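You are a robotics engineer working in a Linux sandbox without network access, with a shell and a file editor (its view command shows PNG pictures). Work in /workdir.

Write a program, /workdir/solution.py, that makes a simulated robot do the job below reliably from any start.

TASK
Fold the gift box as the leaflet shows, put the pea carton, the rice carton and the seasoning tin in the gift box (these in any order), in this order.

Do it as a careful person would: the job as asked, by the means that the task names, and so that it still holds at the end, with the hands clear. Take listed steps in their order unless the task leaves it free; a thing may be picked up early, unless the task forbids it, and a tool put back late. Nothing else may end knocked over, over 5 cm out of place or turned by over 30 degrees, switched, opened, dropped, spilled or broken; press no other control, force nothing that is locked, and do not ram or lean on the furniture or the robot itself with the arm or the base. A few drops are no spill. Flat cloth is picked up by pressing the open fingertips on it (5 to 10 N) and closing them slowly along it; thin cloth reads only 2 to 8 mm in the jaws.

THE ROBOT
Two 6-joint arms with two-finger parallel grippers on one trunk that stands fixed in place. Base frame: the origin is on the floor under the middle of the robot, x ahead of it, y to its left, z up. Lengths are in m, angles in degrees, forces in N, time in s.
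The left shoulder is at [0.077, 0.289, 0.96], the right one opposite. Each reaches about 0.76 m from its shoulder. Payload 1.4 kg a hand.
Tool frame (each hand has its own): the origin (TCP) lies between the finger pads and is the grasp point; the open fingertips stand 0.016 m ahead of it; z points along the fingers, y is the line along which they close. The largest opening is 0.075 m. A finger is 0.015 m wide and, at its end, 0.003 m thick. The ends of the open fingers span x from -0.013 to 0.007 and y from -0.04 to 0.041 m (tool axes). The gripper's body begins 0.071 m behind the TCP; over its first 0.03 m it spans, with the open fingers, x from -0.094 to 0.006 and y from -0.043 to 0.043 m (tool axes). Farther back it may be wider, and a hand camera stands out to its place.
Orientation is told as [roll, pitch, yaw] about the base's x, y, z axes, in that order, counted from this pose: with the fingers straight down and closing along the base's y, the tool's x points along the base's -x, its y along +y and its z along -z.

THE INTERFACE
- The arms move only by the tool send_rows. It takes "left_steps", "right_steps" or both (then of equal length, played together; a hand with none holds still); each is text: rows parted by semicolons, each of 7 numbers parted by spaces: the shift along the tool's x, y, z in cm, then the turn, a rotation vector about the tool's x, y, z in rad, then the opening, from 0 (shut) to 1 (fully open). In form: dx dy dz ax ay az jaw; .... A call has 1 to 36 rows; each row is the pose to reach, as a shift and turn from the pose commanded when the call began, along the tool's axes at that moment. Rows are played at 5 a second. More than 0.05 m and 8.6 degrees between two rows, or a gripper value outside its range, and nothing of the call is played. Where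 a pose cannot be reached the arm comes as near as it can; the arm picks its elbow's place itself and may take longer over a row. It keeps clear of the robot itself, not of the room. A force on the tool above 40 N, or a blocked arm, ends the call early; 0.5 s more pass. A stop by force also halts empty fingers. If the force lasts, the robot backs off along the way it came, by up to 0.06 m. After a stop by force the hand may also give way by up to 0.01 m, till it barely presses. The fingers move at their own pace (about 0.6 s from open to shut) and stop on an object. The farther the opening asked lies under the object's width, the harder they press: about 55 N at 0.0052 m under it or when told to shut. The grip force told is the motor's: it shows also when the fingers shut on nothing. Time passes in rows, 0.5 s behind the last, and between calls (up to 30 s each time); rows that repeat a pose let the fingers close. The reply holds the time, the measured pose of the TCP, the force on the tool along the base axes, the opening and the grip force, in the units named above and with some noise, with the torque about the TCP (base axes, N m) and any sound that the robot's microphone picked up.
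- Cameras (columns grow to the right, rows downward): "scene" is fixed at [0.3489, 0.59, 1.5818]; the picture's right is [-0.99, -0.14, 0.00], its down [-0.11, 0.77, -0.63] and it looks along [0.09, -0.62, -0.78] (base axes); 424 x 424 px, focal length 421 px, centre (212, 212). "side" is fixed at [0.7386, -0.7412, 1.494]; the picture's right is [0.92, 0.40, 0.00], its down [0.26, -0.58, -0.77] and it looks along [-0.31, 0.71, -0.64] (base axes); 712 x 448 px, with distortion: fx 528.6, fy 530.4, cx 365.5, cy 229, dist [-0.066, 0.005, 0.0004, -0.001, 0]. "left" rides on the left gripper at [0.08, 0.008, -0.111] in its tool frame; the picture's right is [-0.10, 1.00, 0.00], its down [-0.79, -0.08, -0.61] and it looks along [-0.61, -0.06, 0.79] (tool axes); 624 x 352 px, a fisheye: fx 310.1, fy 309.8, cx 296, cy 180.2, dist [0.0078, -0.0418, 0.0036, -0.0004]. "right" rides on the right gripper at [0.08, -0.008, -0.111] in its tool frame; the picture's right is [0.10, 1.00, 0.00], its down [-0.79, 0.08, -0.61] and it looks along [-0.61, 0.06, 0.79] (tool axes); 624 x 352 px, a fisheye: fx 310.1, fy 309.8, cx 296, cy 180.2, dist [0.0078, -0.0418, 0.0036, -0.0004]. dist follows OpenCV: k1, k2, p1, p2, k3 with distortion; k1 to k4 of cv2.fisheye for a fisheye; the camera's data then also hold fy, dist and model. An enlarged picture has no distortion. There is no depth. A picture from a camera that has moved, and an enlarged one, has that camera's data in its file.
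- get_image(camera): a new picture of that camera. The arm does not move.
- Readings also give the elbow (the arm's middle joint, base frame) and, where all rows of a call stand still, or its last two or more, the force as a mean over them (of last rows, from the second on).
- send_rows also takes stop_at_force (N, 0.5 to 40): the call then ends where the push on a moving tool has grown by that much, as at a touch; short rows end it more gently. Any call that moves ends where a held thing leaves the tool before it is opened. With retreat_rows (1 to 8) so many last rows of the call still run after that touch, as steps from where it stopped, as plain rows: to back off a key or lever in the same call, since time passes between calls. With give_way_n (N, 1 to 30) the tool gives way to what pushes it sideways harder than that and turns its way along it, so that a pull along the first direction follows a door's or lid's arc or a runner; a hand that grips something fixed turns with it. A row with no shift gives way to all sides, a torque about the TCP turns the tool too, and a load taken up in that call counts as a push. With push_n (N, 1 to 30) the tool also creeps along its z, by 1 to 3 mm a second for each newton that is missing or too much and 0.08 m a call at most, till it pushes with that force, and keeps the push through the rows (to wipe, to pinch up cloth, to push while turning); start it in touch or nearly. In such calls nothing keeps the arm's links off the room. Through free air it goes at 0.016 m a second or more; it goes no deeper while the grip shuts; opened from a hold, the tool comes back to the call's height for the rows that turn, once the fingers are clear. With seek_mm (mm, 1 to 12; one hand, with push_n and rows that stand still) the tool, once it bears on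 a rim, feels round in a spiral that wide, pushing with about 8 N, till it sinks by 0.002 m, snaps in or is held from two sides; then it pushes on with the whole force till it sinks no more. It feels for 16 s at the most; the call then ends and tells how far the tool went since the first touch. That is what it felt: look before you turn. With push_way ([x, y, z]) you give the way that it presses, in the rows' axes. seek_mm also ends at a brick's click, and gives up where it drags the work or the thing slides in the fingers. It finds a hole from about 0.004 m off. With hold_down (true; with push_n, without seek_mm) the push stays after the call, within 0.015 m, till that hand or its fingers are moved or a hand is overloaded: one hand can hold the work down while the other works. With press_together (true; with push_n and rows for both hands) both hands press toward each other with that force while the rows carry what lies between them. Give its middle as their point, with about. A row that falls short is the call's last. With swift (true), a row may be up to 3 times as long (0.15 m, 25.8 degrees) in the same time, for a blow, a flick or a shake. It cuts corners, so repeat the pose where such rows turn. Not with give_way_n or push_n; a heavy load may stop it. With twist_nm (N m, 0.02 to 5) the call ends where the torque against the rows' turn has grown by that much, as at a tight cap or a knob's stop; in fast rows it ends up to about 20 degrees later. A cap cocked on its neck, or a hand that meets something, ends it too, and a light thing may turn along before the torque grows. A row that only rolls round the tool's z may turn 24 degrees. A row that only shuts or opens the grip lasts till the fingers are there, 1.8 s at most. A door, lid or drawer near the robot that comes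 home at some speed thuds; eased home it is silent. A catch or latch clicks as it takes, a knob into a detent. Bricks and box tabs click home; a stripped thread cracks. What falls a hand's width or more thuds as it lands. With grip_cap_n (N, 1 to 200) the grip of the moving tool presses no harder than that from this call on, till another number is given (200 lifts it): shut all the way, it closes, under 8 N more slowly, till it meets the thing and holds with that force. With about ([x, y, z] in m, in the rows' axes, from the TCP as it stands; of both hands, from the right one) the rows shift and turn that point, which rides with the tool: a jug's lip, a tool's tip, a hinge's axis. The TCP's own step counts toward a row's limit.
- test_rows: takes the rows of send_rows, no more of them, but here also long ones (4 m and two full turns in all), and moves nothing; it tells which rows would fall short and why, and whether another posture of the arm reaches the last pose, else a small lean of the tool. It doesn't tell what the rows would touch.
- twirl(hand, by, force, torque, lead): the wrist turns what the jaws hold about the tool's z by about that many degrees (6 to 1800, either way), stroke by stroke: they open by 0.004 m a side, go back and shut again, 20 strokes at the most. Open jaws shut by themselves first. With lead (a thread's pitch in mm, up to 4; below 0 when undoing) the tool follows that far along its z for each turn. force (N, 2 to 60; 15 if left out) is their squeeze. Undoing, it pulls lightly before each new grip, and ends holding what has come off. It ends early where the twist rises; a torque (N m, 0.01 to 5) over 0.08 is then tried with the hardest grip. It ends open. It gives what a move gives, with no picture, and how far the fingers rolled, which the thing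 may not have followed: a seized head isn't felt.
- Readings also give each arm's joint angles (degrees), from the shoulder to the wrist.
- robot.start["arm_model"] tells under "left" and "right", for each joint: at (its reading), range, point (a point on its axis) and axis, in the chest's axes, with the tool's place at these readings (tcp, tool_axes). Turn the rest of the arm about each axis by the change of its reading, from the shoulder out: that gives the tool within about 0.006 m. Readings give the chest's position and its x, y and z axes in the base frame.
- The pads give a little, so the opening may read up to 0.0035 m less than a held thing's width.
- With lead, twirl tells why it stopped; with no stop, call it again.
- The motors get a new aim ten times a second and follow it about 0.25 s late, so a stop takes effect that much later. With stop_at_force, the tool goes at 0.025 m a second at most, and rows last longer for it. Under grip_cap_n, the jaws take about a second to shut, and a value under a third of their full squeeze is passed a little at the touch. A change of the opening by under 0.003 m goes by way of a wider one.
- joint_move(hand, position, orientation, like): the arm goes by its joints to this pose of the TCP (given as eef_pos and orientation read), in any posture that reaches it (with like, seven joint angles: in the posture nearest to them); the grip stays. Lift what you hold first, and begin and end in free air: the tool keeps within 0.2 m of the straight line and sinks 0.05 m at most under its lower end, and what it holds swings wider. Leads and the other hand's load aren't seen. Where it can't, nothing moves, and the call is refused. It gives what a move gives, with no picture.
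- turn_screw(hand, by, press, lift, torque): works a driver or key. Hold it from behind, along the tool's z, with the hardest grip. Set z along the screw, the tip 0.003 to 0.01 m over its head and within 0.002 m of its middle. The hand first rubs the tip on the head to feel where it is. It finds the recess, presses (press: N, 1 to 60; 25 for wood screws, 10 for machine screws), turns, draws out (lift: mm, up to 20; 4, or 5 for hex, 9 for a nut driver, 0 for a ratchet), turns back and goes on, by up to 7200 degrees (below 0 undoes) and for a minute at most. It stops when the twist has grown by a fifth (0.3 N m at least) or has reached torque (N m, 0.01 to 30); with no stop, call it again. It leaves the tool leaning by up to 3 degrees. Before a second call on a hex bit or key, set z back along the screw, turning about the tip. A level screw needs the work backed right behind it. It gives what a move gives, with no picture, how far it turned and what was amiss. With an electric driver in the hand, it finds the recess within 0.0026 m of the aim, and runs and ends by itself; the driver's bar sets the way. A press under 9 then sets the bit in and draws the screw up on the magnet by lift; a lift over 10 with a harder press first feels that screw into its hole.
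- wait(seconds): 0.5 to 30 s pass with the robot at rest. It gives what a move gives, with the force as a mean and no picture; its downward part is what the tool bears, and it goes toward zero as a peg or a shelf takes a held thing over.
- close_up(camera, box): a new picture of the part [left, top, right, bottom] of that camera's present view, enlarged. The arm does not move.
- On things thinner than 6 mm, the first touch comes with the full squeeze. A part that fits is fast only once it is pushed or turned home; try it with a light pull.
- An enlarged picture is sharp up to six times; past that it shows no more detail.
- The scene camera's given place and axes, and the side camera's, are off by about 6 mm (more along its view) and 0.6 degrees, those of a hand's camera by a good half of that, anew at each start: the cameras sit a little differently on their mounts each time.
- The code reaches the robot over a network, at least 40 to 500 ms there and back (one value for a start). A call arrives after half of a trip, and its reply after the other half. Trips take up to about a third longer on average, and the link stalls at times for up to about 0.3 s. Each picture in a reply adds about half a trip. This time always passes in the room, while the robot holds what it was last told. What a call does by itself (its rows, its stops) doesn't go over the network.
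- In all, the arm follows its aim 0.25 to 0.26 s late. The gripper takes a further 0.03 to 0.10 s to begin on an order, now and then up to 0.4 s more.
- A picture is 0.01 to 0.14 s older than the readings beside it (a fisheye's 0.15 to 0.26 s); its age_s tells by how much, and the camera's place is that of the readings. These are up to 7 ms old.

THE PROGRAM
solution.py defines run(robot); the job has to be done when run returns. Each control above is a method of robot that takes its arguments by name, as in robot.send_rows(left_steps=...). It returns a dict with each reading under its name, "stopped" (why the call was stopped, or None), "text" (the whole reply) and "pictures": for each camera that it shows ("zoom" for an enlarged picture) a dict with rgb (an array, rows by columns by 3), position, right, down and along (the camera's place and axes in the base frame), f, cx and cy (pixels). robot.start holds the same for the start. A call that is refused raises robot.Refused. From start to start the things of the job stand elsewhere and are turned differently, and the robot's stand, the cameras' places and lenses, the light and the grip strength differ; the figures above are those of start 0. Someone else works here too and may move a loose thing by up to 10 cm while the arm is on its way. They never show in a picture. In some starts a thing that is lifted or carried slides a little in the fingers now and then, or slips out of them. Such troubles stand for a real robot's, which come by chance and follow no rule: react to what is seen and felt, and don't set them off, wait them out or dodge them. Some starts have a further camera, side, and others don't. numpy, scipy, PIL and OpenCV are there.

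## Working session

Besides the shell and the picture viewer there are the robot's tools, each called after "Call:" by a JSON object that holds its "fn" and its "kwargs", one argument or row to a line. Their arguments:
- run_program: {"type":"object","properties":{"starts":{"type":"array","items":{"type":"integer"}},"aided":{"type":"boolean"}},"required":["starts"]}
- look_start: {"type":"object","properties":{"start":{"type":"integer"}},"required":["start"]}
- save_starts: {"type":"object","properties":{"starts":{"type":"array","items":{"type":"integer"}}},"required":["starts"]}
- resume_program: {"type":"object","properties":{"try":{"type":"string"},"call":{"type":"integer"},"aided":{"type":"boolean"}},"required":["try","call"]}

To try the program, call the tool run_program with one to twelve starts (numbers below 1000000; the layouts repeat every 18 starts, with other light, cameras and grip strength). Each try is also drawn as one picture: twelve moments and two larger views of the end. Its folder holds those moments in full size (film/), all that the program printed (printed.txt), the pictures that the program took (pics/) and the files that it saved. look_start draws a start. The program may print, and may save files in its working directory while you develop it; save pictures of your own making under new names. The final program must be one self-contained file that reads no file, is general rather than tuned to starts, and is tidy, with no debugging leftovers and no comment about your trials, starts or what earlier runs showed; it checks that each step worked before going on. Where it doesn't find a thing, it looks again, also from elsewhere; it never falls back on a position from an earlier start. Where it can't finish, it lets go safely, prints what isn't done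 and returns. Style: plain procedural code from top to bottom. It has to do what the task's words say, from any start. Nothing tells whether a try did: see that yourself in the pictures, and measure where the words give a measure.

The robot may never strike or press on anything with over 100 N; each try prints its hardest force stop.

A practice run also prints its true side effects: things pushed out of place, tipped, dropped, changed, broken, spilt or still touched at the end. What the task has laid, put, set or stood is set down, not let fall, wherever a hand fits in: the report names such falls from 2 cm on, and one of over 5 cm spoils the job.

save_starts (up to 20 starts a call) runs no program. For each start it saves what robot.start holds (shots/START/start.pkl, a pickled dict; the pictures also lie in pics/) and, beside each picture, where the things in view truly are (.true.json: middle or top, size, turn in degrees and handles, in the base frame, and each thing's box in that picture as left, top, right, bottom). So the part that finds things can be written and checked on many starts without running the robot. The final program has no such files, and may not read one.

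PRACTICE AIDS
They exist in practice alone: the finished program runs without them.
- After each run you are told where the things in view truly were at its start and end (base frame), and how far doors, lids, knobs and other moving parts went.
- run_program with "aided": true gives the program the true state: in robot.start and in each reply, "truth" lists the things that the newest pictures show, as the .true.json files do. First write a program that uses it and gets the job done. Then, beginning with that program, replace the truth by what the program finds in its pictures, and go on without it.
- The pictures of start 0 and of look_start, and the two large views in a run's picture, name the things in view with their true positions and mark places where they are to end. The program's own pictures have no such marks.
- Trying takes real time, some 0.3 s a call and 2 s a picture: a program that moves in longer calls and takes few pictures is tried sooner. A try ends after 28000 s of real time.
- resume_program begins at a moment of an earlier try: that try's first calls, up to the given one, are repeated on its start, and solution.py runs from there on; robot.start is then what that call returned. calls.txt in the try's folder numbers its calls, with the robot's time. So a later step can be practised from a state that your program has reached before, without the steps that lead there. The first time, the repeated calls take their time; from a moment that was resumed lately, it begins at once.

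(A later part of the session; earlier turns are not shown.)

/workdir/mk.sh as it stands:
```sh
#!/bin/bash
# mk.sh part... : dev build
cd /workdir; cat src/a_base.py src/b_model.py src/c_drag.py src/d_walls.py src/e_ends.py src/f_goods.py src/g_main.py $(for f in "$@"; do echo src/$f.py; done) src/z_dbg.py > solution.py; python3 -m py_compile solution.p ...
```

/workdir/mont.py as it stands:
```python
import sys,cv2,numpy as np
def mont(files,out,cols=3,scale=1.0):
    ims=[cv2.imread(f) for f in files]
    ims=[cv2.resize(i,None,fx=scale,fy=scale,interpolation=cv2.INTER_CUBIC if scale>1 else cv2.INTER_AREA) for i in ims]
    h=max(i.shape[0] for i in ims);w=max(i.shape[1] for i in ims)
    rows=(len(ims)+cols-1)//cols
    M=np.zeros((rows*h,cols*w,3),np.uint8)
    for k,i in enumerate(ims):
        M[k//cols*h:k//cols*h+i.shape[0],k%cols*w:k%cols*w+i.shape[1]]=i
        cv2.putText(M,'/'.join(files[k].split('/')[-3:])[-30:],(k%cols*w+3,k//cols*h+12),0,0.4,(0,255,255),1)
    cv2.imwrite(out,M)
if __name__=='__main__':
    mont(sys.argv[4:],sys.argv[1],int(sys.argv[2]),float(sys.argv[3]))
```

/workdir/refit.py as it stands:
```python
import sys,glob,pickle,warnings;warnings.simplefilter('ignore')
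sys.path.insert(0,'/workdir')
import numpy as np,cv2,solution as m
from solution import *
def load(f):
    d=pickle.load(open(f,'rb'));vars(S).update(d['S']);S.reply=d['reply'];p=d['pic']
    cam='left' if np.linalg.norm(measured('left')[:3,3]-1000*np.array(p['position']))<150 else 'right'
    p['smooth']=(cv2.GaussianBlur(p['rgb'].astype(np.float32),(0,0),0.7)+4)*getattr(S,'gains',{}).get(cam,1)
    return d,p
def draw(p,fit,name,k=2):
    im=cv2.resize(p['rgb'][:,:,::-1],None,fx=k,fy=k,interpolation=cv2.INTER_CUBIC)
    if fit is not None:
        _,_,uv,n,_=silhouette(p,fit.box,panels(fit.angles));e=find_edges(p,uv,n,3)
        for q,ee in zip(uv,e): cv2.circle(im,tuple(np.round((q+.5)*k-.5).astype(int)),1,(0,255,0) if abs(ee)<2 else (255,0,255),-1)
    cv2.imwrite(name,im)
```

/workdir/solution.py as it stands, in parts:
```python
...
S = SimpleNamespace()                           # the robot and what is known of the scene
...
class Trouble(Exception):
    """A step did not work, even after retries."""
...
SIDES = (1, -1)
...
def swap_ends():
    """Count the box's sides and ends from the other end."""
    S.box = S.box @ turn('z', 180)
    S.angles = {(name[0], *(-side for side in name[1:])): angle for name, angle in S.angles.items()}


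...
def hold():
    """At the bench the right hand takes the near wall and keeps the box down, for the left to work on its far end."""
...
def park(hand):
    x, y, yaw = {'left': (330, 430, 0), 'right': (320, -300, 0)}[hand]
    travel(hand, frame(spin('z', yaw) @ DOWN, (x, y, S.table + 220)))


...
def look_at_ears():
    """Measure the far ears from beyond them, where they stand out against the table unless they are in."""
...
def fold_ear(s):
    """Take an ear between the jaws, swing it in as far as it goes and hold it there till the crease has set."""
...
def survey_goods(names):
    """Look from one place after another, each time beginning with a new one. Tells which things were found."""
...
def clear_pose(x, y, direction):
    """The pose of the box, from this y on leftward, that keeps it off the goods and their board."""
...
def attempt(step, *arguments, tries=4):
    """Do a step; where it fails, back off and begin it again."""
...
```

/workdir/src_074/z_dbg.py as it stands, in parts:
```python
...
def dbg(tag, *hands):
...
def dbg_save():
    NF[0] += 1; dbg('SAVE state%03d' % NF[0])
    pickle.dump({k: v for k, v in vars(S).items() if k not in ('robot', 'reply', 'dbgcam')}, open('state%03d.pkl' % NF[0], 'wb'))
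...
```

```bash
cd /workdir && cat src/b_model.py; cat src/g_main.py
```

```text
# ---------------------------------------------------------------- the box and how it looks

HALF_WIDTH, HALF_LENGTH, WALL, CARD = 69, 113, 53, 3
EAR_HINGE = 110
SIDES = (1, -1)
WOOD = np.array([0.2, -0.33])                   # the table's tint in white light
CREASES = ([(kind, s) for kind in ('wall', 'end', 'top', 'inner') for s in SIDES]
           + [('ear', s, e) for s in SIDES for e in SIDES])


def rectangle(x0, x1, y0, y1):
    return [(x0, y0), (x1, y0), (x1, y1), (x0, y1)]


def panels(angles):
    """The frame (in the box frame) and the outline of every panel at these crease angles."""
    floor = shift(z=CARD / 2)
    parts = [(floor, rectangle(-HALF_WIDTH, HALF_WIDTH, -HALF_LENGTH, HALF_LENGTH))]
    for s in SIDES:
        wall = floor @ np.diag([s, 1, 1, 1]) @ shift(HALF_WIDTH) @ turn('y', -angles['wall', s])
        parts.append((wall, rectangle(0, WALL, -EAR_HINGE, EAR_HINGE)))
        for e in SIDES:
            ear = wall @ np.diag([1, e, 1, 1]) @ shift(y=EAR_HINGE) @ turn('x', angles['ear', s, e])
            parts.append((ear, [(4.5, 0), (51.6, 0), (49.6, 37), (37, 64), (5, 64)]))
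        end = floor @ np.diag([1, s, 1, 1]) @ shift(y=HALF_LENGTH) @ turn('x', angles['end', s])
        top = end @ shift(y=WALL) @ turn('x', angles['top', s])
        inner = top @ shift(y=7) @ turn('x', angles['inner', s])
        parts += [(end, rectangle(-HALF_WIDTH, HALF_WIDTH, 0, WALL)), (top, rectangle(-66, 66, 0, 7)),
                  (inner, [(-66, 0), (66, 0), (64, 51), (-64, 51)])]
    return [(T, np.array(outline, float)) for T, outline in parts]


def pixels(picture, points):
    """Where points, given in the camera's frame, show in its picture."""
    x, y, z = np.moveaxis(points, -1, 0)
    if picture.get('model') == 'fisheye':
        radius = np.hypot(x, y) + 1e-9
        theta = np.arctan2(radius, z)
        bent = theta * np.polyval([*picture['dist'][::-1], 1], theta ** 2)
        u, v = np.where(theta < 1.3, bent, 9) / radius * np.array([x, y])
    else:
        u, v = np.array([x, y]) / np.maximum(z, 1e-3)
        if 'dist' in picture:
            k1, k2, p1, p2, k3 = picture['dist']
            r2 = np.minimum(u * u + v * v, 3)
            gain = np.polyval([k3, k2, k1, 1], r2)
            u, v = (u * gain + 2 * p1 * u * v + p2 * (r2 + 2 * u * u),
                    v * gain + 2 * p2 * u * v + p1 * (r2 + 2 * v * v))
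    return np.stack([picture['cx'] + picture['f'] * u, picture['cy'] + picture.get('fy', picture['f']) * v], -1) - 0.5


def colours(picture, uv):
    """Smoothed colours at pixel positions (a grid of them); nan outside the picture."""
    uv = np.clip(uv, -9, 9999).astype(np.float32)
    return cv2.remap(picture['smooth'], uv[..., 0], uv[..., 1], cv2.INTER_LINEAR, borderValue=(np.nan,) * 3)


def redness(rgb):
    """About 0.65 on the card and 0 or less on wood and on grey, in sun and shade."""
    return np.log(rgb[..., 0] * rgb[..., 2] / rgb[..., 1] ** 2)


def warm(rgb):
    """True on wood and card, not on grey."""
    return rgb[..., 0] > 1.4 * rgb[..., 2]


def tint(rgb):
    return np.log(rgb[..., [0, 2]] / rgb[..., 1:2])


def prepare(camera, picture):
    R = rotmat(rotvec(np.array([picture['right'], picture['down'], picture['along']]).T))
    place = frame(R, 1000 * vec(*picture['position']))
    smooth = (cv2.GaussianBlur(picture['rgb'].astype(np.float32), (0, 0), 0.7) + 4) * S.gains.get(camera, 1)
    red = smooth[redness(smooth) > 0.5]
    return dict(picture, pose=place, smooth=smooth, card=np.median(red, 0) if len(red) > 200 else vec(160, 60, 60))


def photograph(camera):
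    if camera in HANDS:
        wait(0.6)       # a picture is older than its readings, so the arm has to stand still
    reply = S.robot.get_image(camera=camera)
    dbg_reply(reply)
    picture = prepare(camera, reply['pictures'][camera])
    if camera in HANDS:
        picture['pose'] = picture['pose'] @ shift(*mount_offset(camera, picture))
    return picture


def shadow(picture, points):
    """The pixels that a convex body with these corners covers."""
    uv = np.clip(pixels(picture, apply(inv(picture['pose']), points)), -2000, 2000)
    hull = cv2.convexHull(np.round(16 * uv).astype(np.int32))
    return cv2.fillConvexPoly(np.zeros(picture['rgb'].shape[:2], np.uint8), hull, 1, shift=4).view(bool)


def grow(mask, reach):
    return cv2.dilate(mask.astype(np.uint8), np.ones((2 * reach + 1,) * 2, np.uint8)).view(bool)


def own_fingers(picture, hand, tool):
    """The pixels that the gripper covers in its camera's picture."""
    outline = ((6, -1.5, 19), (6, 5.5, 19), (6, 28.5, -56), (6, 12.5, -85), (-70, -2.5, -62))
    parts = [[(x, side * (opening(hand) / 2 + y), z) for x, y, z in outline] for side in SIDES]
    parts.append([(8, y, z) for y in (-52, 0, 52) for z in (-62, -95)])
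    return np.any([shadow(picture, apply(tool, part)) for part in parts], 0)


def past_fingers(hand):
    """A new picture with the gripper blanked out."""
    picture = photograph(hand)
    picture['smooth'][own_fingers(picture, hand, measured(hand)) & ~warm(picture['smooth'])] = np.nan
    return picture


def white_balance(picture):
    """The gains that give the table, the warmer half of what shows where it is, its usual colour."""
    x, y = np.meshgrid(np.arange(310, 520, 10), np.arange(-500, 500, 10))
    rgb = colours(picture, pixels(picture, apply(inv(picture['pose']), np.dstack([x, y, 0 * x + S.table]))))
    tints = tint(rgb[redness(rgb) < 0.25])
    warmth = tints[:, 0] - tints[:, 1]
    red, blue = np.exp(WOOD - np.median(tints[warmth >= np.median(warmth)], 0))
    return np.float32([red, 1, blue])


def find_fingertip(picture, uv):
    """The pixel of the dark fingertip that is expected near uv; None without a light background."""
    u, v = np.round(uv).astype(int)
    patch = cv2.resize(picture['smooth'][v - 18:v + 44, u - 30:u + 31, 0], None, fx=4, fy=4,
                       interpolation=cv2.INTER_CUBIC)
    row, coarse = 4 * 54, cv2.blur(patch, (32, 16))
    column = coarse[row].argmin()
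    dark, light = coarse[row, column], np.median(patch[:40, 60:180])
    labels = cv2.connectedComponents((patch < (dark + light) / 2).astype(np.uint8))[1]
    rows, columns = np.nonzero(labels == labels[row, column])
    if light < 1.4 * dark or rows.min() < 4:
        return None
    return vec(u - 30, v - 18) + (vec(columns[rows < rows.min() + 12].mean(), rows.min()) + 0.5) / 4 - 0.5


def mount_offset(hand, picture):
    """How far the hand's camera sits from its given place, going by every sight of its own open fingertips."""
    tips = apply(inv(picture['pose']) @ measured(hand), [(6.2, 39.4 * side, 16) for side in SIDES])
    seen = [find_fingertip(picture, uv) for uv in pixels(picture, tips)]
    if opening(hand) > OPEN - 1 and all(uv is not None for uv in seen):
        J = np.array([(pixels(picture, tips - e) - pixels(picture, tips)).ravel() for e in np.eye(3)]).T
        error = (np.array(seen) - pixels(picture, tips)).ravel()
        offset = np.linalg.solve(J.T @ J + np.eye(3) / 30, J.T @ error)
        if np.abs(J @ offset - error).max() < 2 and np.linalg.norm(offset) < 18:
            S.offsets[hand].append(offset)
            if len(S.offsets[hand]) < 4: dbg('mount %s %s' % (hand, offset.round(1)))  # dbg
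    return np.median(S.offsets[hand] or [np.zeros(3)], 0)


def on_panels(parts, index, local):
    T = np.array([part[0] for part in parts])[index]
    return np.einsum('nij,nj->ni', T[:, :3, :3], local) + T[:, :3, 3]


def hits_card(parts, eye, points):
    """Whether the rays from the eye through these points meet any panel."""
    hit = np.zeros(len(points), bool)
    for T, outline in parts:
        start = apply(inv(T), eye)
        ray = apply(inv(T), points) - start
        edge = np.roll(outline, -1, 0) - outline
        for z in (-CARD / 2, 0, CARD / 2):
            reach = (z - start[2]) / np.where(abs(ray[:, 2]) < 1e-9, 1e-9, ray[:, 2])
            spot = (start[:2] + reach[:, None] * ray[:, :2])[:, None] - outline
            hit |= (reach > 0) & (edge[:, 0] * spot[..., 1] >= edge[:, 1] * spot[..., 0]).all(1)
    return hit


def silhouette(picture, box, parts):
    """Points of the box's outline in a picture: panel, place on it, pixel, outward normal, weight."""
    view = inv(picture['pose']) @ box
    eye = inv(view)[:3, 3]
    rows = []
    for i, (T, outline) in enumerate(parts):
        own = apply(inv(T), eye)
        for p, q in zip(outline, np.roll(outline, -1, 0)):
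            count = max(1, int(np.linalg.norm(q - p) / 5))
            along = (q - p) / np.linalg.norm(q - p)
            out = vec(along[1], -along[0])
            face = -np.sign(own[2] * (out @ (own[:2] - p)))
            rows += [(i, *(p + (k + 0.5) / count * (q - p)), face * CARD / 2, *along, 0, *out, face, np.sign(own[2]))
                     for k in range(count)]
    rows = np.array(rows)
    index, local = rows[:, 0].astype(int), rows[:, 1:4]
    points = on_panels(parts, index, local)
    along, out = (on_panels(parts, index, local + rows[:, k:k + 3]) - points for k in (4, 7))
    across = np.cross(along, points - eye)
    across *= (np.sign((across * out).sum(1)) / (np.linalg.norm(across, axis=1) + 1e-9))[:, None]
    pixel = np.linalg.norm(points - eye, axis=1, keepdims=True) / picture['f']
    keep = ~hits_card(parts, eye, points + across * pixel) & ~hits_card(parts, eye, points + 4 * across * pixel)
    local[:, 2] = rows[:, 10] * CARD / 2        # the cut edges are brown: the red ends on the near face
    points = on_panels(parts, index, local)
    uv = pixels(picture, apply(view, points))
    tangent = pixels(picture, apply(view, points + along)) - uv
    length = np.linalg.norm(tangent, axis=1) + 1e-9
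    normal = tangent[:, ::-1] * [1, -1] / length[:, None]
    normal *= np.sign(((pixels(picture, apply(view, points + across)) - uv) * normal).sum(1))[:, None]
    keep &= (uv > 3).all(1) & (uv < vec(*picture['rgb'].shape[1::-1]) - 4).all(1)
    return index[keep], local[keep], uv[keep], normal[keep], np.minimum(1, 1.25 * length[keep])


def find_edges(picture, uv, normal, reach):
    """How far along each normal the card's red ends on wood or something lighter; nan where it does not."""
    steps = np.arange(-reach - 4, reach + 12.1)
    rgb = colours(picture, uv[:, None] + steps[None, :, None] * normal[:, None])
    k = np.arange(3, len(steps) - 12)
    goes_on = np.any([redness(rgb[:, k + d] + rgb[:, k + d + 1]) > 0.35 for d in (6, 8, 10)], 0)
    inside, outside = (rgb[:, k - 2] + rgb[:, k - 1]) / 2, (rgb[:, k + 2] + rgb[:, k + 3]) / 2
    before, after = ((rgb[:, k + d] - (inside + outside) / 2) @ [1, -2, 1] for d in (0, 1))
    light = outside[..., 1] > inside[..., 1] * np.where(warm(outside), 0.6, 1.15)
    edge = ((redness(inside) > 0.4) & (redness(inside) - redness(outside) > 0.45) & (redness(outside) < 0.3)
            & light & (before >= 0) & (after < 0) & ~goes_on)
    at = np.where(edge, steps[k] + before / np.where(edge, before - after, 1), np.inf)
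    nearest = at[np.arange(len(uv)), np.abs(at).argmin(1)]
    return np.where(np.isfinite(nearest), nearest, np.nan)


def fit_box(picture, box, angles, doubt, loose, pivot):
    """Fit the box's pose (doubt: x, y, z, roll, pitch, yaw) and its loose creases to a picture."""
    view = inv(picture['pose'])
    sigma = np.r_[doubt, list(loose.values())]
    x = np.zeros(len(sigma))

    def state(x):
        T = shift(*x[:3]) @ about(rotmat(np.r_[x[3:5], 0]), pivot) @ box @ turn('z', x[5])
        return T, {**angles, **{name: angles[name] + change for name, change in zip(loose, x[6:])}}

    for reach in (36, 30, 24, 18, 12, 8, 5, 3, 3):
        T, now = state(x)
        index, local, uv, normal, weight = silhouette(picture, T, panels(now))
        error = find_edges(picture, uv, normal, reach) if len(uv) else np.zeros(0)
        seen = ~np.isnan(error)
        if seen.sum() < 10:
            return None
        index, local, uv, normal, weight, error = (v[seen] for v in (index, local, uv, normal, weight, error))
        J = []
        for nudge in 0.01 * np.eye(len(x)):
            T, now = state(x + nudge)
            moved = pixels(picture, apply(view @ T, on_panels(panels(now), index, local)))
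            J.append(((moved - uv) * normal).sum(1) / 0.01)
        J, change, scale = np.transpose(J), np.zeros(len(x)), max(0.5, reach / 6)
        for width in scale * vec(3, 3, 1, 1, 1, 1):
            w = weight / (1 + ((error - J @ change) / width) ** 2) / (3 * scale) ** 2
            H = J.T @ (J * w[:, None]) + np.diag(sigma ** -2.0)
            change = np.linalg.solve(H, J.T @ (w * error) - x / sigma ** 2)
        x += change
    T, now = state(x)
    matched = uv[abs(error) < 2]
    traced = len(np.unique(matched // 7, axis=0))       # edges that show on top of each other count once
    fit = SimpleNamespace(box=T, angles=now, matched=len(matched), traced=traced, misfit=misfit(picture, T, panels(now)))
    fit.change, fit.doubt = x, np.sqrt(np.diag(inv(H)))  # dbg
    return fit


def misfit(picture, box, parts):
    """The area that shows card where the model has none, or wood where it has some, as a share of the card."""
    view = inv(picture['pose']) @ box
    x, y = np.meshgrid(np.arange(-140, 141, 4), np.arange(-240, 241, 4))
    ground = np.dstack([x, y, 0 * x])
    shown = card_evidence(picture, pixels(picture, apply(view, ground)))
    mouth = [(shift(z=WALL), np.array(rectangle(-HALF_WIDTH, HALF_WIDTH, -EAR_HINGE, EAR_HINGE)))]
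    eye = inv(view)[:3, 3]
    covered, within = (hits_card(some, eye, ground.reshape(-1, 3)).reshape(x.shape) for some in (parts, mouth))
    labels = cv2.connectedComponents(grow(covered | (shown == 1), 2).astype(np.uint8))[1]
    card = (shown == 1) & np.isin(labels, labels[covered])      # the leaflet shows red too
    return solid(np.where(covered, (shown == -1) & ~within, card)).sum() / (card.sum() + 1)


def solid(mask):
    """A mask without its specks and thin lines."""
    return cv2.morphologyEx(mask.astype(np.uint8), cv2.MORPH_OPEN, np.ones((3, 3), np.uint8))


def card_evidence(picture, uv):
    """1 where pixels show the card, -1 where they show bare wood, else 0 (it may be hidden there)."""
    rgb = colours(picture, uv)
    red, green, blue = np.moveaxis(rgb / picture['card'], -1, 0)
    return (redness(rgb) > 0.45) * 1.0 - ((redness(rgb) < 0.2) & (green > 1.2) & (red > 0.58 * blue))


def search_box(pictures):
    """The level pose in which the box, folded as it now is, best covers the red in these pictures."""
    cell, margin = 6, 45
    x, y = np.meshgrid(np.arange(-150, S.leaflet + 210, cell), np.arange(-450, 900, cell), indexing='ij')
    points = np.vstack([apply(T, np.c_[0.7 * outline + 0.3 * outline.mean(0), np.zeros(len(outline))])
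                        for T, outline in panels(S.angles)]
                       + [[(u, v, CARD) for u in (-60, 0, 60) for v in (-100, -50, 0, 50, 100)]]
                       + [on_panels(panels(S.angles), [i] * 5, np.c_[[46] * 5, np.linspace(-80, 80, 5), [0] * 5])
                          for i in (1, 7)])
    layer = np.round(points[:, 2] / 12).astype(int)
    maps = {k: sum(card_evidence(p, pixels(p, apply(inv(p['pose']), np.dstack([x, y, 0 * x + S.table + 12 * k]))))
                   for p in pictures) for k in set(layer)}
    maps = {k: cv2.GaussianBlur(m, (0, 0), 1.2) for k, m in maps.items()}
    best = (-np.inf, None)
    for direction in heading(S.box) + np.arange(-88, 90, 4):
        steps = np.round(points @ spin('z', direction - 90).T / cell).astype(int)[:, :2] + margin
        score = sum(maps[k][i:i + len(x) - 2 * margin, j:j + x.shape[1] - 2 * margin] for k, (i, j) in zip(layer, steps))
        i, j = np.add(np.unravel_index(score.argmax(), score.shape), margin)
        if score.max() > best[0]:
            best = (score.max(), level_frame(x[i, j], y[i, j], direction))
    return best[1] if best[0] > 0.3 * len(points) else None


def look(hand, loose={}, guesses=[{}], picture=None, near=None):
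    """Measure the box, and with it the hand's own tilt and height error. None if it is not as thought.

    loose tells how unsure some crease angles are; guesses are other angles to begin from."""
    picture = picture or past_fingers(hand)
    tip = apply(measured(hand), TIP)
    start = about(S.tilt[hand].T, tip) @ shift(z=S.height_error[hand]) @ (S.box if near is None else near)
    fits = [fit_box(picture, start, {**S.angles, **guess}, [15, 15, 5, 2, 2, 5], loose, tip) for guess in guesses]
    merit = lambda fit: fit.traced * (1 - 5 * fit.misfit) + 4 * (fit is fits[0]) - 0.05 * apart(fit.box, start) ** 2
    fit = max(filter(None, fits), key=merit, default=None)
    dbg_fit(picture, fit, loose)
    if fit is None or fit.matched < 30 or fit.misfit > 0.04:
        return None
    S.tilt[hand] = rotmat(np.degrees(np.cross(fit.box[:3, 2], UP)))
    box = about(S.tilt[hand], tip) @ fit.box
    S.height_error[hand] = box[2, 3] - S.table
    S.box, S.angles = level_frame(*box[:2, 3], heading(box)), fit.angles
    return fit


def find_box(hand, loose={}, guesses=[{}], picture=None):
    """Look for the box afresh, with the fixed cameras too."""
    picture = picture or past_fingers(hand)
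    box = search_box([picture] + [photograph(camera) for camera in S.fixed_cameras])
    return None if box is None else look(hand, loose, guesses, picture, box)


def apart(a, b):
    """How far the ends of the box lie apart in two poses."""
    ends = [(0, HALF_LENGTH * e, 0) for e in SIDES]
    return np.linalg.norm(apply(a, ends) - apply(b, ends), axis=1).max()


def sight(hand, spot, R, loose={}, guesses=[{}]):
    """Hold the hand over this spot of the box and measure the box from there."""
    for lift in (0, 0, 50, 25):
        expected = S.box
        travel(hand, pose(hand, spot + UP * lift, R))
        if (look(hand, loose, guesses) or find_box(hand, loose, guesses)) and apart(expected, S.box) < 40:
            return
    raise Trouble('the box cannot be made out')


def begin(robot):
    S.robot, S.reply = robot, robot.start
    if 'left_eef_pos' not in S.reply: wait(0.5)  # dbg
    S.model = robot.start['arm_model']
    S.chest = 1000 * vec(*S.reply['chest position'])
    S.aim = {hand: measured(hand) for hand in HANDS}
    S.jaw = dict.fromkeys(HANDS, OPEN)
    S.tilt = dict.fromkeys(HANDS, np.eye(3))
    S.height_error = dict.fromkeys(HANDS, 0.0)
    S.offsets = {hand: [] for hand in HANDS}
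    S.gains, S.goods, S.slots = {}, {}, dict(SLOTS)
    S.clicks, S.packed, S.lookouts = 0, set(), LOOKOUTS
    S.holding = S.curled = S.squeezed = S.folded = S.parted = False
    S.angles = dict.fromkeys(CREASES, 0.0)
    S.table, S.leaflet = 740.0, 650
    S.box = np.eye(4)
    S.fixed_cameras = [name for name in ('scene', 'side') if name in robot.start['pictures']]
    for camera, picture in robot.start['pictures'].items():
        S.gains[camera] = white_balance(prepare(camera, picture))
    dbg_reply(robot.start)


# ---------------------------------------------------------------- the job

def back_off():
    """Let go and lift both hands clear."""
    S.holding = False
    for hand in HANDS:
        relax(hand)
        spread(hand, np.clip(opening(hand) + 12, 30, OPEN))
        if measured(hand)[2, 3] < S.table + 150:
            move(hand, S.aim[hand] @ shift(z=-50), shift(z=50) @ S.aim[hand] @ shift(z=-50))
    for hand in HANDS:
        with suppress(Trouble):
            park(hand)


def attempt(step, *arguments, tries=4):
    """Do a step; where it fails, back off and begin it again."""
    for tries_left in reversed(range(tries)):
        try:
            return step(*arguments)
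        except (Trouble, S.robot.Refused) as trouble:
            dbg('TROUBLE %s: %s' % (step.__name__, trouble), *HANDS)
            back_off()
            if not tries_left:
                raise


def fold_box():
    """In the leaflet's order: the long walls, the four ears, the two ends. The first wall is bent deepest."""
    attempt(survey_table)
    survey_goods(GOODS)
    park('right')
    S.bench = clear_pose(max(345, S.table_edge + 105), 235, 88)
    dbg('bench %s' % S.bench[:2, 3])
    attempt(raise_wall, 1, 156)
    attempt(raise_wall, -1, 140)
    dbg_save()
    for _ in SIDES:
        swap_ends()
        release()
        attempt(fold_ears)
        dbg_save()
    attempt(close_end)
    dbg_save()
    swap_ends()
    attempt(close_end)
    S.folded = True
    dbg_save()


def pack_box():
    """Bring the box near the goods and set them in, till all three are seen lying there."""
    S.lookouts = LOOKOUTS
    survey_goods(GOODS)
    park('right')
    attempt(carry, clear_pose(max(350, S.table_edge + 120), 70, 145))
    park('left')
    dbg_save()
    for _ in range(4):
        for name in GOODS:
            if name not in S.packed and (name in S.goods or survey_goods([name])):
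                try:
                    attempt(pack, name, tries=2)
                except (Trouble, S.robot.Refused):
                    del S.goods[name]
        S.packed = attempt(check_packed)
        dbg('packed %s' % S.packed, 'right')
        if len(S.packed) == len(GOODS):
            return
    raise Trouble('not everything could be put in the box')


def run(robot):
    begin(robot)
    try:
        fold_box()
        pack_box()
        park('right')
    except (Trouble, robot.Refused) as trouble:
        dbg('GAVE UP %s' % trouble)
        back_off()
        undone = ['the folding of the box'] * (not S.folded) + ['the ' + name for name in GOODS if name not in S.packed]
        print('Stopped: %s. Not done: %s.' % (trouble, ', '.join(undone)))
```

```bash
cd /workdir && grep -h "fit.* e[+-]+ " runs/06[89]_start*/log.txt runs/07[23]_start*/log.txt | cut -c1-220 | grep -E "\(-[1-9][0-9]\)" | head -50; grep -h -E "^ *[0-9]+ ear \|" runs/06[89]_start*/log.txt runs/07[23]_start*/log.txt | grep -E " o0\.[0-9] " | cut -c1-200 | head
```

```text
 270 fit29 116/0.000 d[ 2.  -0.5 -0.8 -1.  -0.8 -2. ] sd[2.6 1.9 1.1] e++ -1~1(-1) e-+ -37~1(-39) w+ 81~1(82) w- 89~1(86)
 307 fit30 111/0.000 d[ 1.3  3.6 -0.6 -1.  -0.5  1.3] sd[1.9 1.6 1. ] e-+ -38~1(-39) w+ 81~2(82) w- 89~1(86)
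 397 fit35 117/0.000 d[ 1.7 -1.7 -1.4 -0.7 -0.5 -2.2] sd[2.6 1.3 1.1] e++ -37~1(-39) e-+ -0~1(-1) w+ 88~1(88) w- 85~1(86)
 200 fit23 101/0.000 d[-7.4  5.5  4.9  0.2 -0.7 -4.3] sd[2.7 1.1 1. ] e++ -1~1(-1) e-+ -24~1(-25) w+ 83~1(83) w- 88~1(86)
 234 fit24 110/0.000 d[-1.7  3.5  1.7 -0.4 -0.   1.6] sd[2.2 1.7 1. ] e-+ -25~1(-25) w+ 82~2(83) w- 88~1(86)
 311 fit29 99/0.000 d[-5.4  5.8  1.5  0.8  0.1 -4.2] sd[2.7 0.9 1.2] e++ -24~1(-25) e-+ -1~1(-1) w+ 89~1(88) w- 85~1(85)
 225 fit23 74/0.000 d[-2.4 13.5  0.7 -1.4 -0.2  1. ] sd[3.  2.4 1.3] e++ -0~1(-1) e-+ -29~2(-34) w+ 79~1(81) w- 92~2(83)
 259 fit24 96/0.000 d[ 3.8  6.9  0.4 -1.5 -1.3  2.9] sd[2.  1.9 1.1] e-+ -33~1(-34) w+ 79~2(81) w- 89~1(82)
 340 fit29 102/0.000 d[-3.1 11.9  0.3  0.4  0.3  2.3] sd[2.5 1.1 1. ] e++ -32~1(-34) e-+ -0~1(-1) w+ 84~1(84) w- 83~1(84)
 229 fit22 91/0.000 d[-5.7 11.7  1.7  0.1 -0.6 -1.4] sd[2.9 1.2 1.1] e++ -1~1(-1) e-+ -30~1(-30) w+ 80~1(81) w- 89~1(86)
 265 fit23 104/0.000 d[ 1.2  5.7  1.1 -0.6 -0.4  2.3] sd[2.  1.7 1. ] e-+ -30~1(-30) w+ 80~2(82) w- 88~1(86)
 353 fit28 91/0.000 d[-5.1 13.  -0.5  0.7 -0.3 -0.7] sd[2.5 1.2 1. ] e++ -28~1(-29) e-+ -0~1(-1) w+ 87~1(87) w- 85~1(86)
 202 fit23 86/0.000 d[-2.1  4.8  1.3 -0.  -1.1 -1.3] sd[2.9 1.5 1.1] e++ -1~1(-1) e-+ -31~1(-32) w+ 79~1(81) w- 88~1(85)
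 236 fit24 86/0.000 d[ 0.3  5.7  1.2 -0.9 -0.5  2.4] sd[2.1 2.  1.1] e-+ -31~1(-32) w+ 80~2(81) w- 88~1(85)
 314 fit29 92/0.000 d[-1.2  6.6 -1.9  0.6 -0.1 -1. ] sd[2.8 1.3 1.1] e++ -30~1(-31) e-+ -0~1(-1) w+ 87~1(86) w- 84~1(85)
 223 fit21 127/0.000 d[ 5.1 -1.6  1.2  0.1 -0.7 -1.8] sd[2.6 0.6 0.9] e++ -2~1(-1) e-+ -21~1(-21) w+ 81~1(82) w- 88~1(87)
 258 fit22 118/0.000 d[ 1.2  3.1  1.9 -0.   0.1  2. ] sd[1.9 0.8 1. ] e-+ -21~1(-21) w+ 82~1(82) w- 88~1(86)
 346 fit27 124/0.000 d[ 7.2 -0.4  0.6  0.2 -0.2 -2.1] sd[2.3 0.7 1. ] e++ -24~1(-24) e-+ -1~1(-1) w+ 88~1(88) w- 85~1(86)
 221 fit21 143/0.000 d[-5.8 -6.   5.9  1.  -1.  -2.7] sd[2.6 0.5 0.9] e++ -2~1(-1) e-+ -27~1(-27) w+ 82~1(83) w- 88~1(86)
 258 fit22 125/0.000 d[-1.6  1.3  1.4  0.2  0.5  2. ] sd[2.2 0.7 0.9] e-+ -27~1(-27) w+ 82~1(83) w- 88~1(86)
 348 fit27 130/0.000 d[-0.3 -5.9  2.5  1.   1.  -2.8] sd[2.5 0.5 1. ] e++ -22~1(-22) e-+ -1~1(-1) w+ 85~1(83) w- 84~1(85)
 234 fit22 119/0.000 d[ 4.1  2.9  3.7 -0.4 -0.6  1.9] sd[2.6 1.5 1.2] e++ -1~1(-1) e-+ -25~1(-26) w+ 81~1(82) w- 87~1(85)
 271 fit23 127/0.000 d[ 2.4  4.1  0.9 -0.5 -0.5  1.9] sd[2.  1.5 1. ] e-+ -26~1(-26) w+ 82~1(82) w- 86~1(84)
 364 fit28 102/0.000 d[ 4.   4.8  1.3  0.1 -0.5  2.1] sd[2.2 1.  1. ] e++ -25~1(-26) e-+ -0~1(-1) w+ 86~1(87) w- 83~1(84)
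 275 fit27 109/0.000 d[-5.2  5.8  3.2  1.3 -0.2 -3. ] sd[2.6 0.7 1. ] e++ -1~1(-1) e-+ -28~1(-28) w+ 81~1(81) w- 88~1(86)
 309 fit28 106/0.000 d[-1.5  2.5  1.4 -0.2 -0.1  1.6] sd[2.6 1.1 1. ] e-+ -28~1(-28) w+ 81~2(82) w- 88~1(86)
 391 fit33 105/0.000 d[-4.6  6.8  1.   0.9  0.3 -2.7] sd[2.5 0.9 1.1] e++ -28~1(-28) e-+ -1~1(-1) w+ 87~1(87) w- 84~1(86)
 256 fit26 124/0.000 d[-5.1  5.7 -0.7 -0.  -2.4 -0.6] sd[2.6 0.7 1.2] e++ -1~1(-1) e-+ -29~1(-30) w+ 79~1(81) w- 88~1(84)
 291 fit27 124/0.000 d[ 0.3  2.2 -0.4  0.1  0.3  1.4] sd[1.8 0.7 1. ] e-+ -29~1(-30) w+ 79~2(81) w- 87~1(84)
 377 fit32 118/0.000 d[-4.5  6.  -1.6 -0.2 -0.6 -0.5] sd[2.3 0.7 1. ] e++ -29~1(-30) e-+ -0~1(-1) w+ 86~1(86) w- 84~1(84)
 314 fit39 128/0.000 d[ 2.4 -0.5 -3.1 -0.7 -1.2 -2.4] sd[2.4 0.5 1. ] e++ -1~1(-1) e-+ -12~1(-11) w+ 81~1(82) w- 87~1(85)
 347 fit40 139/0.000 d[ 3.7  1.6  0.3 -0.  -0.3  1.7] sd[1.8 0.5 1. ] e-+ -11~1(-11) w+ 81~1(82) w- 86~1(84)
 428 fit45 123/0.000 d[ 5.   0.8 -2.4 -0.7  0.3 -2.5] sd[2.3 0.6 1.1] e++ -12~1(-11) e-+ -1~1(-1) w+ 87~1(86) w- 84~1(85)
 243 fit27 102/0.000 d[ 4.9  5.1  2.9 -0.   0.1 -0.9] sd[2.9 1.  1. ] e++ -1~1(-1) e-+ -21~1(-21) w+ 82~1(82) w- 88~1(87)
 278 fit28 106/0.000 d[2.4 3.8 1.3 0.1 0.3 1.8] sd[2.  1.4 1. ] e-+ -21~1(-21) w+ 82~2(83) w- 87~1(86)
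 362 fit33 101/0.000 d[ 6.3  7.4  4.1  0.4  1.  -0.9] sd[3.  1.1 1.1] e++ -23~1(-24) e-+ -0~1(-1) w+ 87~1(86) w- 85~1(86)
 197 fit22 106/0.000 d[-3.3  9.6  3.8  0.4 -1.8  2.3] sd[2.8 0.9 1.3] e++ -1~1(-1) e-+ -32~1(-34) w+ 78~1(80) w- 88~1(85)
 231 fit23 135/0.000 d[-0.4  3.3 -0.5  0.1  0.4  1.4] sd[1.7 0.7 0.9] e-+ -34~1(-34) w+ 79~1(81) w- 87~1(85)
 310 fit28 114/0.000 d[-1.2 11.9 -1.6  0.3 -0.   2.1] sd[2.3 0.9 1. ] e++ -26~1(-26) e-+ -1~1(-1) w+ 87~1(87) w- 82~1(83)
 322 fit29 107/0.000 d[-8.5  4.2  1.1 -0.1 -0.3 -1.2] sd[2.7 1.2 1.1] e++ -1~1(-1) e-+ -33~1(-35) w+ 79~1(80) w- 89~1(85)
 359 fit30 115/0.000 d[ 2.4  1.3 -0.5  0.2  0.8  1. ] sd[1.8 1.4 1. ] e-+ -34~1(-35) w+ 80~2(80) w- 87~1(85)
 448 fit35 115/0.000 d[-9.1  3.  -2.2  0.  -0.3 -1.3] sd[2.5 1.1 1. ] e++ -33~1(-35) e-+ -0~1(-1) w+ 86~1(86) w- 83~1(84)
 324 fit38 100/0.000 d[-5.4 11.9  4.6  0.8 -1.  -1.6] sd[2.9 0.8 1.1] e++ -1~1(-1) e-+ -21~1(-21) w+ 81~1(81) w- 87~1(86)
 358 fit39 95/0.000 d[-1.3  4.9  1.4 -0.9 -0.   1.9] sd[3.2 2.2 1.1] e-+ -21~1(-21) w+ 80~2(82) w- 87~1(86)
 437 fit44 101/0.000 d[-4.5 12.   2.7  1.1 -0.1 -1.9] sd[2.5 0.8 1.1] e++ -25~1(-25) e-+ -1~1(-1) w+ 87~1(87) w- 84~1(85)
 223 fit23 156/0.000 d[ -6.6 -17.9  -0.7  -0.   -0.9  -4.9] sd[2.  0.4 1. ] e++ -1~1(-1) e-+ -29~1(-29) w+ 81~1(82) w- 87~1(86)
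 258 fit24 144/0.000 d[ 1.1 -1.5  1.   0.1 -0.3  1.9] sd[2.1 0.5 0.9] e-+ -29~1(-29) w+ 81~1(82) w- 87~1(86)
 342 fit29 141/0.000 d[ -4.9 -13.8  -0.2   0.9  -0.2  -5.3] sd[2.  0.4 1.1] e++ -29~1(-29) e-+ -1~1(-1) w+ 88~1(88) w- 84~1(85)
 267 fit26 95/0.000 d[-5.7 21.1  3.9 -0.1 -1.7  4.2] sd[2.8 0.9 1.6] e++ -1~1(-1) e-+ -21~1(-21) w+ 81~1(83) w- 87~1(83)
 305 fit27 95/0.000 d[ 0.8  3.  -0.9  0.1  0.7  1.3] sd[2.1 1.  1.1] e-+ -21~1(-21) w+ 81~1(83) w- 86~1(83)
```

```bash
cd /workdir && cat runs/077_start120/pics/196_left.json | head -60; cat vf.py | head -40; cat reg.py | head -40
```

```text
{"position": [0.4124, 0.4775, 0.9788], "right": [0.9894, -0.1398, -0.039], "down": [-0.0818, -0.7592, 0.6457], "along": [-0.1199, -0.6357, -0.7626], "f": 310.1, "cx": 296.0, "cy": 180.2, "fy": 309.8, "dist": [0.0078, -0.0418, 0.0036, -0.0004], "model": "fisheye", "age_s": 0.238}import sys; sys.path.insert(0,'/workdir')
from refit import *
out=[]
for f in sys.argv[2:]:
    d,p=load('runs/'+f+'.pkl'); n='/tmp/v%d.png'%len(out); draw(p,d['fit'],n,1.5); out.append(n)
    print(f, S.box[:2,3], heading(S.box), d['fit'] and (d['fit'].box[:3,3], heading(d['fit'].box)))
import subprocess; subprocess.run(['python3','mont.py',sys.argv[1],'2','1']+out)
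# reg.py: refit saved pictures with old (/tmp/old_solution.py) and new code
import sys,glob,pickle,warnings,os,importlib.util; warnings.simplefilter('ignore'); os.chdir('/tmp')
import numpy as np,cv2; from multiprocessing import Pool
def mod(n,f):
    s=importlib.util.spec_from_file_location(n,f); m=importlib.util.module_from_spec(s); s.loader.exec_module(m); return m
M=[mod('o','/tmp/old_solution.py'),mod('n','/workdir/solution.py')]
def one(f):
    d=pickle.load(open(f,'rb')); out=[]
    if d['fit'] is None: return f,None
    for m in M:
        S=m.S; vars(S).update(d['S']); S.reply=d['reply']; p=dict(d['pic'])
        h='left' if np.linalg.norm(m.measured('left')[:3,3]-1000*np.array(p['position']))<150 else 'right'
        if m.opening(h)<70: return f,None
        p['smooth']=(cv2.GaussianBlur(p['rgb'].astype(np.float32),(0,0),0.7)+4)*S.gains.get(h,1)
        if hasattr(m,'own_fingers'): p['smooth'][m.own_fingers(p,h,m.measured(h))&~m.warm(p['smooth'])]=np.nan
        tip=m.apply(m.measured(h),m.TIP); start=m.about(S.tilt[h].T,tip)@m.shift(z=S.height_error[h])@S.box
        if m.apart(start,d['fit'].box)>40: return f,None
        ang={**S.angles,**{k:d['truth'][k][0] for k in d['loose'] if k in d['truth'] and d['truth'][k][1]}}
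        t=m.fit_box(p,start,ang,[15,15,5,2,2,5],d['loose'],tip)
        out.append((0,1,99,0) if t is None else (t.matched,t.misfit,max([abs(t.angles[k]-d['truth'][k][0]) for k in d['loose'] if k in d['truth'] and d['truth'][k][1] and k[0]=='wall']+[0]),m.apart(t.box,d['fit'].box)))
    return f,out
if __name__=='__main__':
    fs=sorted(sum([glob.glob('/workdir/runs/%s/fit*.pkl'%a) for a in sys.argv[1:]],[]))
    R=[(f,o) for f,o in Pool(2).map(one,fs,4) if o]; A=np.array([o for f,o in R])
    for k in (0,1): print(len(A),'matched mean %.0f min %.0f <45: %d  misfit>.04: %d  wall err mean %.2f >6: %d'%(A[:,k,0].mean(),A[:,k,0].min(),(A[:,k,0]<45).sum(),(A[:,k,1]>.04).sum(),A[:,k,2].mean(),(A[:,k,2]>6).sum()))
    for f,o in R:
        if o[1][0]<45 or o[1][1]>.04 or o[1][2]>6 or o[1][3]>9: print(f[14:-4],*['%d/%.3f/%.0f/%.0f'%tuple(x) for x in o])
```

```bash
cd /workdir && cat > src/x10.py <<'EOF'


def fold_box():
    attempt(survey_table)
    survey_goods(GOODS)
    park('right')
    S.bench = clear_pose(max(345, S.table_edge + 105), 235, 88)
    dbg('bench %s edge %s' % (S.bench[:2, 3], S.table_edge))
    attempt(raise_wall, 1, 156)
    attempt(raise_wall, -1, 140)
    dbg_save()
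    swap_ends()
    hold()
    for _ in range(4):
        dbg_save()
        look_at_ears()
        out = [s for s in SIDES if S.angles['ear', s, 1] < 80]
        if not out:
            break
        fold_ear(out[0])
    raise Trouble('probe ends here')
EOF
./mk.sh x10
```

```text
(no output)
```

Call:
{"fn": "run_program", "kwargs": {
  "starts": [120],
  "aided": true
}}

```text
start 120: the program ran to its end; ended at 306 s after 188 calls; force stops 0; side effects: none; picture: runs/078_start120/film.png
truly, at the start (base frame, m): gift box middle [0.493, 0.263, 0.741], turned -70.0 degrees; pea carton middle [0.513, -0.199, 0.772], turned -61.0 degrees; gift box inside top [0.497, 0.265, 0.743], turned -70.0 degrees; rice carton middle [0.44, -0.24, 0.772], turned -61.0 degrees; seasoning tin middle [0.42, -0.118, 0.772], turned -151.0 degrees; gift box front wall middle [0.403, 0.231, 0.741], turned to 0.0 degrees (shut 90.0, open 0.0); gift box right front ear middle [0.451, 0.099, 0.741], turned to 0.0 degrees (shut 90.0, open 0.0); gift box left front ear middle [0.357, 0.364, 0.741], turned to 0.0 degrees (shut 90.0, open 0.0); gift box right outer wall middle [0.54, 0.131, 0.741], turned to 0.0 degrees (shut 90.0, open 0.0); gift box right wall top middle [0.55, 0.103, 0.741], turned to 0.0 degrees (shut 90.0, open 0.0); gift box right inner wall middle [0.56, 0.076, 0.741], turned to 0.0 degrees (shut 90.0, open 0.0); gift box left outer wall middle [0.446, 0.395, 0.741], turned to 0.0 degrees (shut 90.0, open 0.0); gift box left wall top middle [0.436, 0.423, 0.741], turned to 0.0 degrees (shut 90.0, open 0.0); maple board middle [0.453, -0.178, 0.745], turned -151.0 degrees; gift box back wall middle [0.583, 0.295, 0.741], turned to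 0.0 degrees (shut 90.0, open 0.0); gift box right back ear middle [0.629, 0.163, 0.741], turned to 0.0 degrees (shut 90.0, open 0.0)
truly, at the end (base frame, m): gift box middle [0.385, 0.23, 0.741], turned -93.0 degrees; pea carton middle [0.513, -0.199, 0.772], turned -61.0 degrees; gift box inside top [0.389, 0.23, 0.743], turned -93.0 degrees; rice carton middle [0.44, -0.24, 0.772], turned -61.0 degrees; seasoning tin middle [0.42, -0.118, 0.772], turned -151.0 degrees; gift box left front ear middle [0.35, 0.344, 0.769], turned to 85.0 degrees (shut 90.0, open 0.0); gift box left inner wall middle [0.394, 0.429, 0.742], turned to 0.1 degrees (shut 90.0, open 0.0); gift box left wall top middle [0.392, 0.4, 0.742], turned to 0.2 degrees (shut 90.0, open 0.0); gift box left back ear middle [0.432, 0.339, 0.771], turned to 87.8 degrees (shut 90.0, open 0.0); gift box left outer wall middle [0.391, 0.37, 0.742], turned to 0.3 degrees (shut 90.0, open 0.0); gift box front wall middle [0.314, 0.233, 0.768], turned to 86.4 degrees (shut 90.0, open 0.0); maple board middle [0.453, -0.178, 0.745], turned -151.0 degrees; gift box back wall middle [0.458, 0.227, 0.768], turned to 81.1 degrees (shut 90.0, open 0.0); gift box right front ear middle [0.288, 0.101, 0.766], turned to -39.6 degrees (shut 90.0, open 0.0); gift box right inner wall middle [0.376, 0.031, 0.742], turned to -0.0 degrees (shut 90.0, open 0.0); gift box right outer wall middle [0.378, 0.09, 0.742], turned to 0.4 degrees (shut 90.0, open 0.0)
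truly, parts that move: gift box front wall turns from 90 (shut) to 0 (open) degrees: 0 at the start, 0 to 162 on the way, 86.4 at the end; gift box right front ear turns from 90 (shut) to 0 (open) degrees: 0 at the start, -75.9 to 0.6 on the way, -39.6 at the end; gift box left front ear turns from 90 (shut) to 0 (open) degrees: 0 at the start, -75.9 to 146.5 on the way, 85 at the end; gift box right outer wall turns from 90 (shut) to 0 (open) degrees: 0 at the start, 0 to 2.3 on the way, 0.4 at the end; gift box right wall top turns from 90 (shut) to 0 (open) degrees: 0 at the start, 0 to 0.4 on the way, 0.3 at the end; gift box right inner wall turns from 90 (shut) to 0 (open) degrees: 0 at the start, 0 to 0 on the way, -0 at the end; gift box left outer wall turns from 90 (shut) to 0 (open) degrees: 0 at the start, -1.7 to 0.4 on the way, 0.3 at the end; gift box left wall top turns from 90 (shut) to 0 (open) degrees: 0 at the start, 0 to 0.2 on the way, 0.2 at the end
Stopped: probe ends here. Not done: the folding of the box, the pea carton, the rice carton, the seasoning tin.
```

```bash
cd /workdir && cp final_077.py solution.py; awk '$1>=170' runs/078_start120/log.txt | cut -c1-260; ls runs/078_start120/*.pkl | tr '\n' ' '; cat refit.py
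```

```text
 175 fit18 110/0.012 d[-3.7  0.5 -0.2  0.9 -0.7 -0.4] sd[2.6 1.9 2.5] w- 79~2(80) w+ 92~1(92)
 175 SAVE state019
 175 carry s 1 twist -83 room 42
 179 fit20 105/0.003 d[ 0.6 -0.3  0.   0.2  0.   0. ] sd[2.2 1.9 2.2] w+ 78~2(80) w- 92~1(92)
 185 take | l tip [74.   1.7 27.1] lean 0.1 F [0. 0. 0.] o2.0 g55 | box [363, 309, 742] h171 t0 e--=-40 e-+=-40 w-=92 w+=90
 192 carried | l tip [76.9 -0.2 29.2] lean 3.1 F [-2.  2.  3.] o2.0 g55 | box [394, 228, 747] h88 t3 e--=-40 e-+=-40 E-=2 w-=92 w+=93
 199 mount right [-1.9 -0.7  0.3]
 199 fit21 118/0.046 d[ 0.4 -7.  -0.2 -0.3  0.7  2.4] sd[3.  1.3 2. ] w+ 79~1(81) w- 93~1(92)
 201 mount right [-1.8 -0.8  0.3]
 201 fit22 112/0.045 d[-4.7  5.4 -0.1  0.   0.6  2.4] sd[3.  1.5 2. ] w+ 79~1(81) w- 93~1(92)
 204 fit23 112/0.045 d[ 0.2 -7.4 -0.  -0.1  0.7  2.5] sd[3.  1.4 2. ] w+ 79~1(81) w- 93~1(92)
 206 fit24 115/0.044 d[-4.7  6.   0.7 -0.3  0.8  2.5] sd[3.  1.4 2. ] w+ 79~1(81) w- 93~1(92)
 206 leaned [  0. -10.   0.] [345.3  36.2 940.8]
 210 fit25 181/0.027 d[-2.1 -6.9 -2.4 -0.1  0.2  2.5] sd[3.9 1.2 2.2] w+ 79~1(81) w- 92~1(92)
 217 take | r tip [-67.3 -55.1  28. ] lean -3.9 F [-0. -1.  1.] o2.0 g55 | box [389, 228, 742] h88 t0 e--=-40 e-+?-40 w-=85 w+=81
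 220 held | r tip [-67.4 -56.9  26.1] lean -3.9 F [1. 1. 7.] o2.0 g56 | box [389, 228, 742] h88 t0 e--=-40 e-+?-40 w-=85 w+=81
 220 SAVE state026
 224 fit27 100/0.004 d[-0.  -0.5 -1.2 -1.3 -1.6 -2.6] sd[2.9 1.4 1.1] e++ -2~1(-1) e-+ -23~5(-40) w+ 80~1(81) w- 90~1(85)
 231 ear | l tip [ 70.8 152.2  29.6] lean 0.7 F [1. 0. 0.] o2.0 g55 | box [390, 227, 743] h88 t1 e--=-40 e-+=-40 e++=5 w-=86 w+=91
 244 ear over | l tip [56.9 74.1 30.7] lean 2.2 F [-2.  1.  1.] o2.5 g55 | r tip [-61.2 -59.3  25.7] lean -5.1 F [ 1. -0.  8.] o2.0 g54 | box [392, 230, 741] h90 t0 e--=-40 e-+=-40 e++=154 w-=84 w+=89
 250 drawn | l tip [ 25.4 113.2  30.6] lean 0.9 F [5. 1. 2.] o2.0 g55 | box [391, 230, 741] h90 t0 e--=-40 e-+=-40 e++=88 w-=84 w+=91
 254 SAVE state028
 258 fit29 89/0.000 d[ 6.2  3.5  0.8 -0.6  0.1  2.4] sd[2.  1.8 1. ] e-+ -37~1(-40) w+ 80~2(81) w- 88~1(84)
 267 ear | l tip [-62.6 155.5  33.7] lean -0.9 F [-3. -1.  1.] o2.0 g55 | box [390, 228, 742] h89 t0 e--=-40 e-+=3 e++=88 w-=86 w+=81
 280 ear over | l tip [-44.8  67.3  33.8] lean 4.1 F [9. 1. 0.] o2.0 g55 | r tip [-81.8 -54.8  25.7] lean -4.2 F [-6. -1.  8.] o3.0 g55 | box [383, 229, 742] h84 t0 e--=-40 e-+=146 e++=88 w-=84 w+=81
 286 drawn | l tip [-13.5 110.4  35.2] lean 0.5 F [-4. -2.  4.] o1.8 g55 | box [382, 228, 742] h86 t0 e--=-40 e-+=85 e++=88 w-=88 w+=81
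 290 SAVE state030
 294 fit31 90/0.000 d[-7.9 -1.9 -1.   1.2  0.2 -2.7] sd[2.8 1.1 1. ] w+ 81~1(81) w- 88~1(86)
 294 GAVE UP probe ends here
runs/078_start120/fit001.pkl runs/078_start120/fit002.pkl runs/078_start120/fit007.pkl runs/078_start120/fit008.pkl runs/078_start120/fit009.pkl runs/078_start120/fit010.pkl runs/078_start120/fit011.pkl runs/078_start120/fit012.pkl runs/078_start120/fit013.pkl runs/078_start120/fit014.pkl runs/078_start120/fit015.pkl runs/078_start120/fit016.pkl runs/078_start120/fit017.pkl runs/078_start120/fit018.pkl runs/078_start120/fit020.pkl runs/078_start120/fit021.pkl runs/078_start120/fit022.pkl runs/078_start120/fit023.pkl runs/078_start120/fit024.pkl runs/078_start120/fit025.pkl runs/078_start120/fit027.pkl runs/078_start120/fit029.pkl runs/078_start120/fit031.pkl runs/078_start120/good003.pkl runs/078_start120/good004.pkl runs/078_start120/good005.pkl runs/078_start120/good006.pkl runs/078_start120/state019.pkl runs/078_start120/state026.pkl runs/078_start120/state028.pkl runs/078_start120/state030.pkl import sys,glob,pickle,warnings;warnings.simplefilter('ignore')
sys.path.insert(0,'/workdir')
import numpy as np,cv2,solution as m
from solution import *
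def load(f):
    d=pickle.load(open(f,'rb'));vars(S).update(d['S']);S.reply=d['reply'];p=d['pic']
    cam='left' if np.linalg.norm(measured('left')[:3,3]-1000*np.array(p['position']))<150 else 'right'
    p['smooth']=(cv2.GaussianBlur(p['rgb'].astype(np.float32),(0,0),0.7)+4)*getattr(S,'gains',{}).get(cam,1)
    return d,p
def draw(p,fit,name,k=2):
    im=cv2.resize(p['rgb'][:,:,::-1],None,fx=k,fy=k,interpolation=cv2.INTER_CUBIC)
    if fit is not None:
        _,_,uv,n,_=silhouette(p,fit.box,panels(fit.angles));e=find_edges(p,uv,n,3)
        for q,ee in zip(uv,e): cv2.circle(im,tuple(np.round((q+.5)*k-.5).astype(int)),1,(0,255,0) if abs(ee)<2 else (255,0,255),-1)
    cv2.imwrite(name,im)
```

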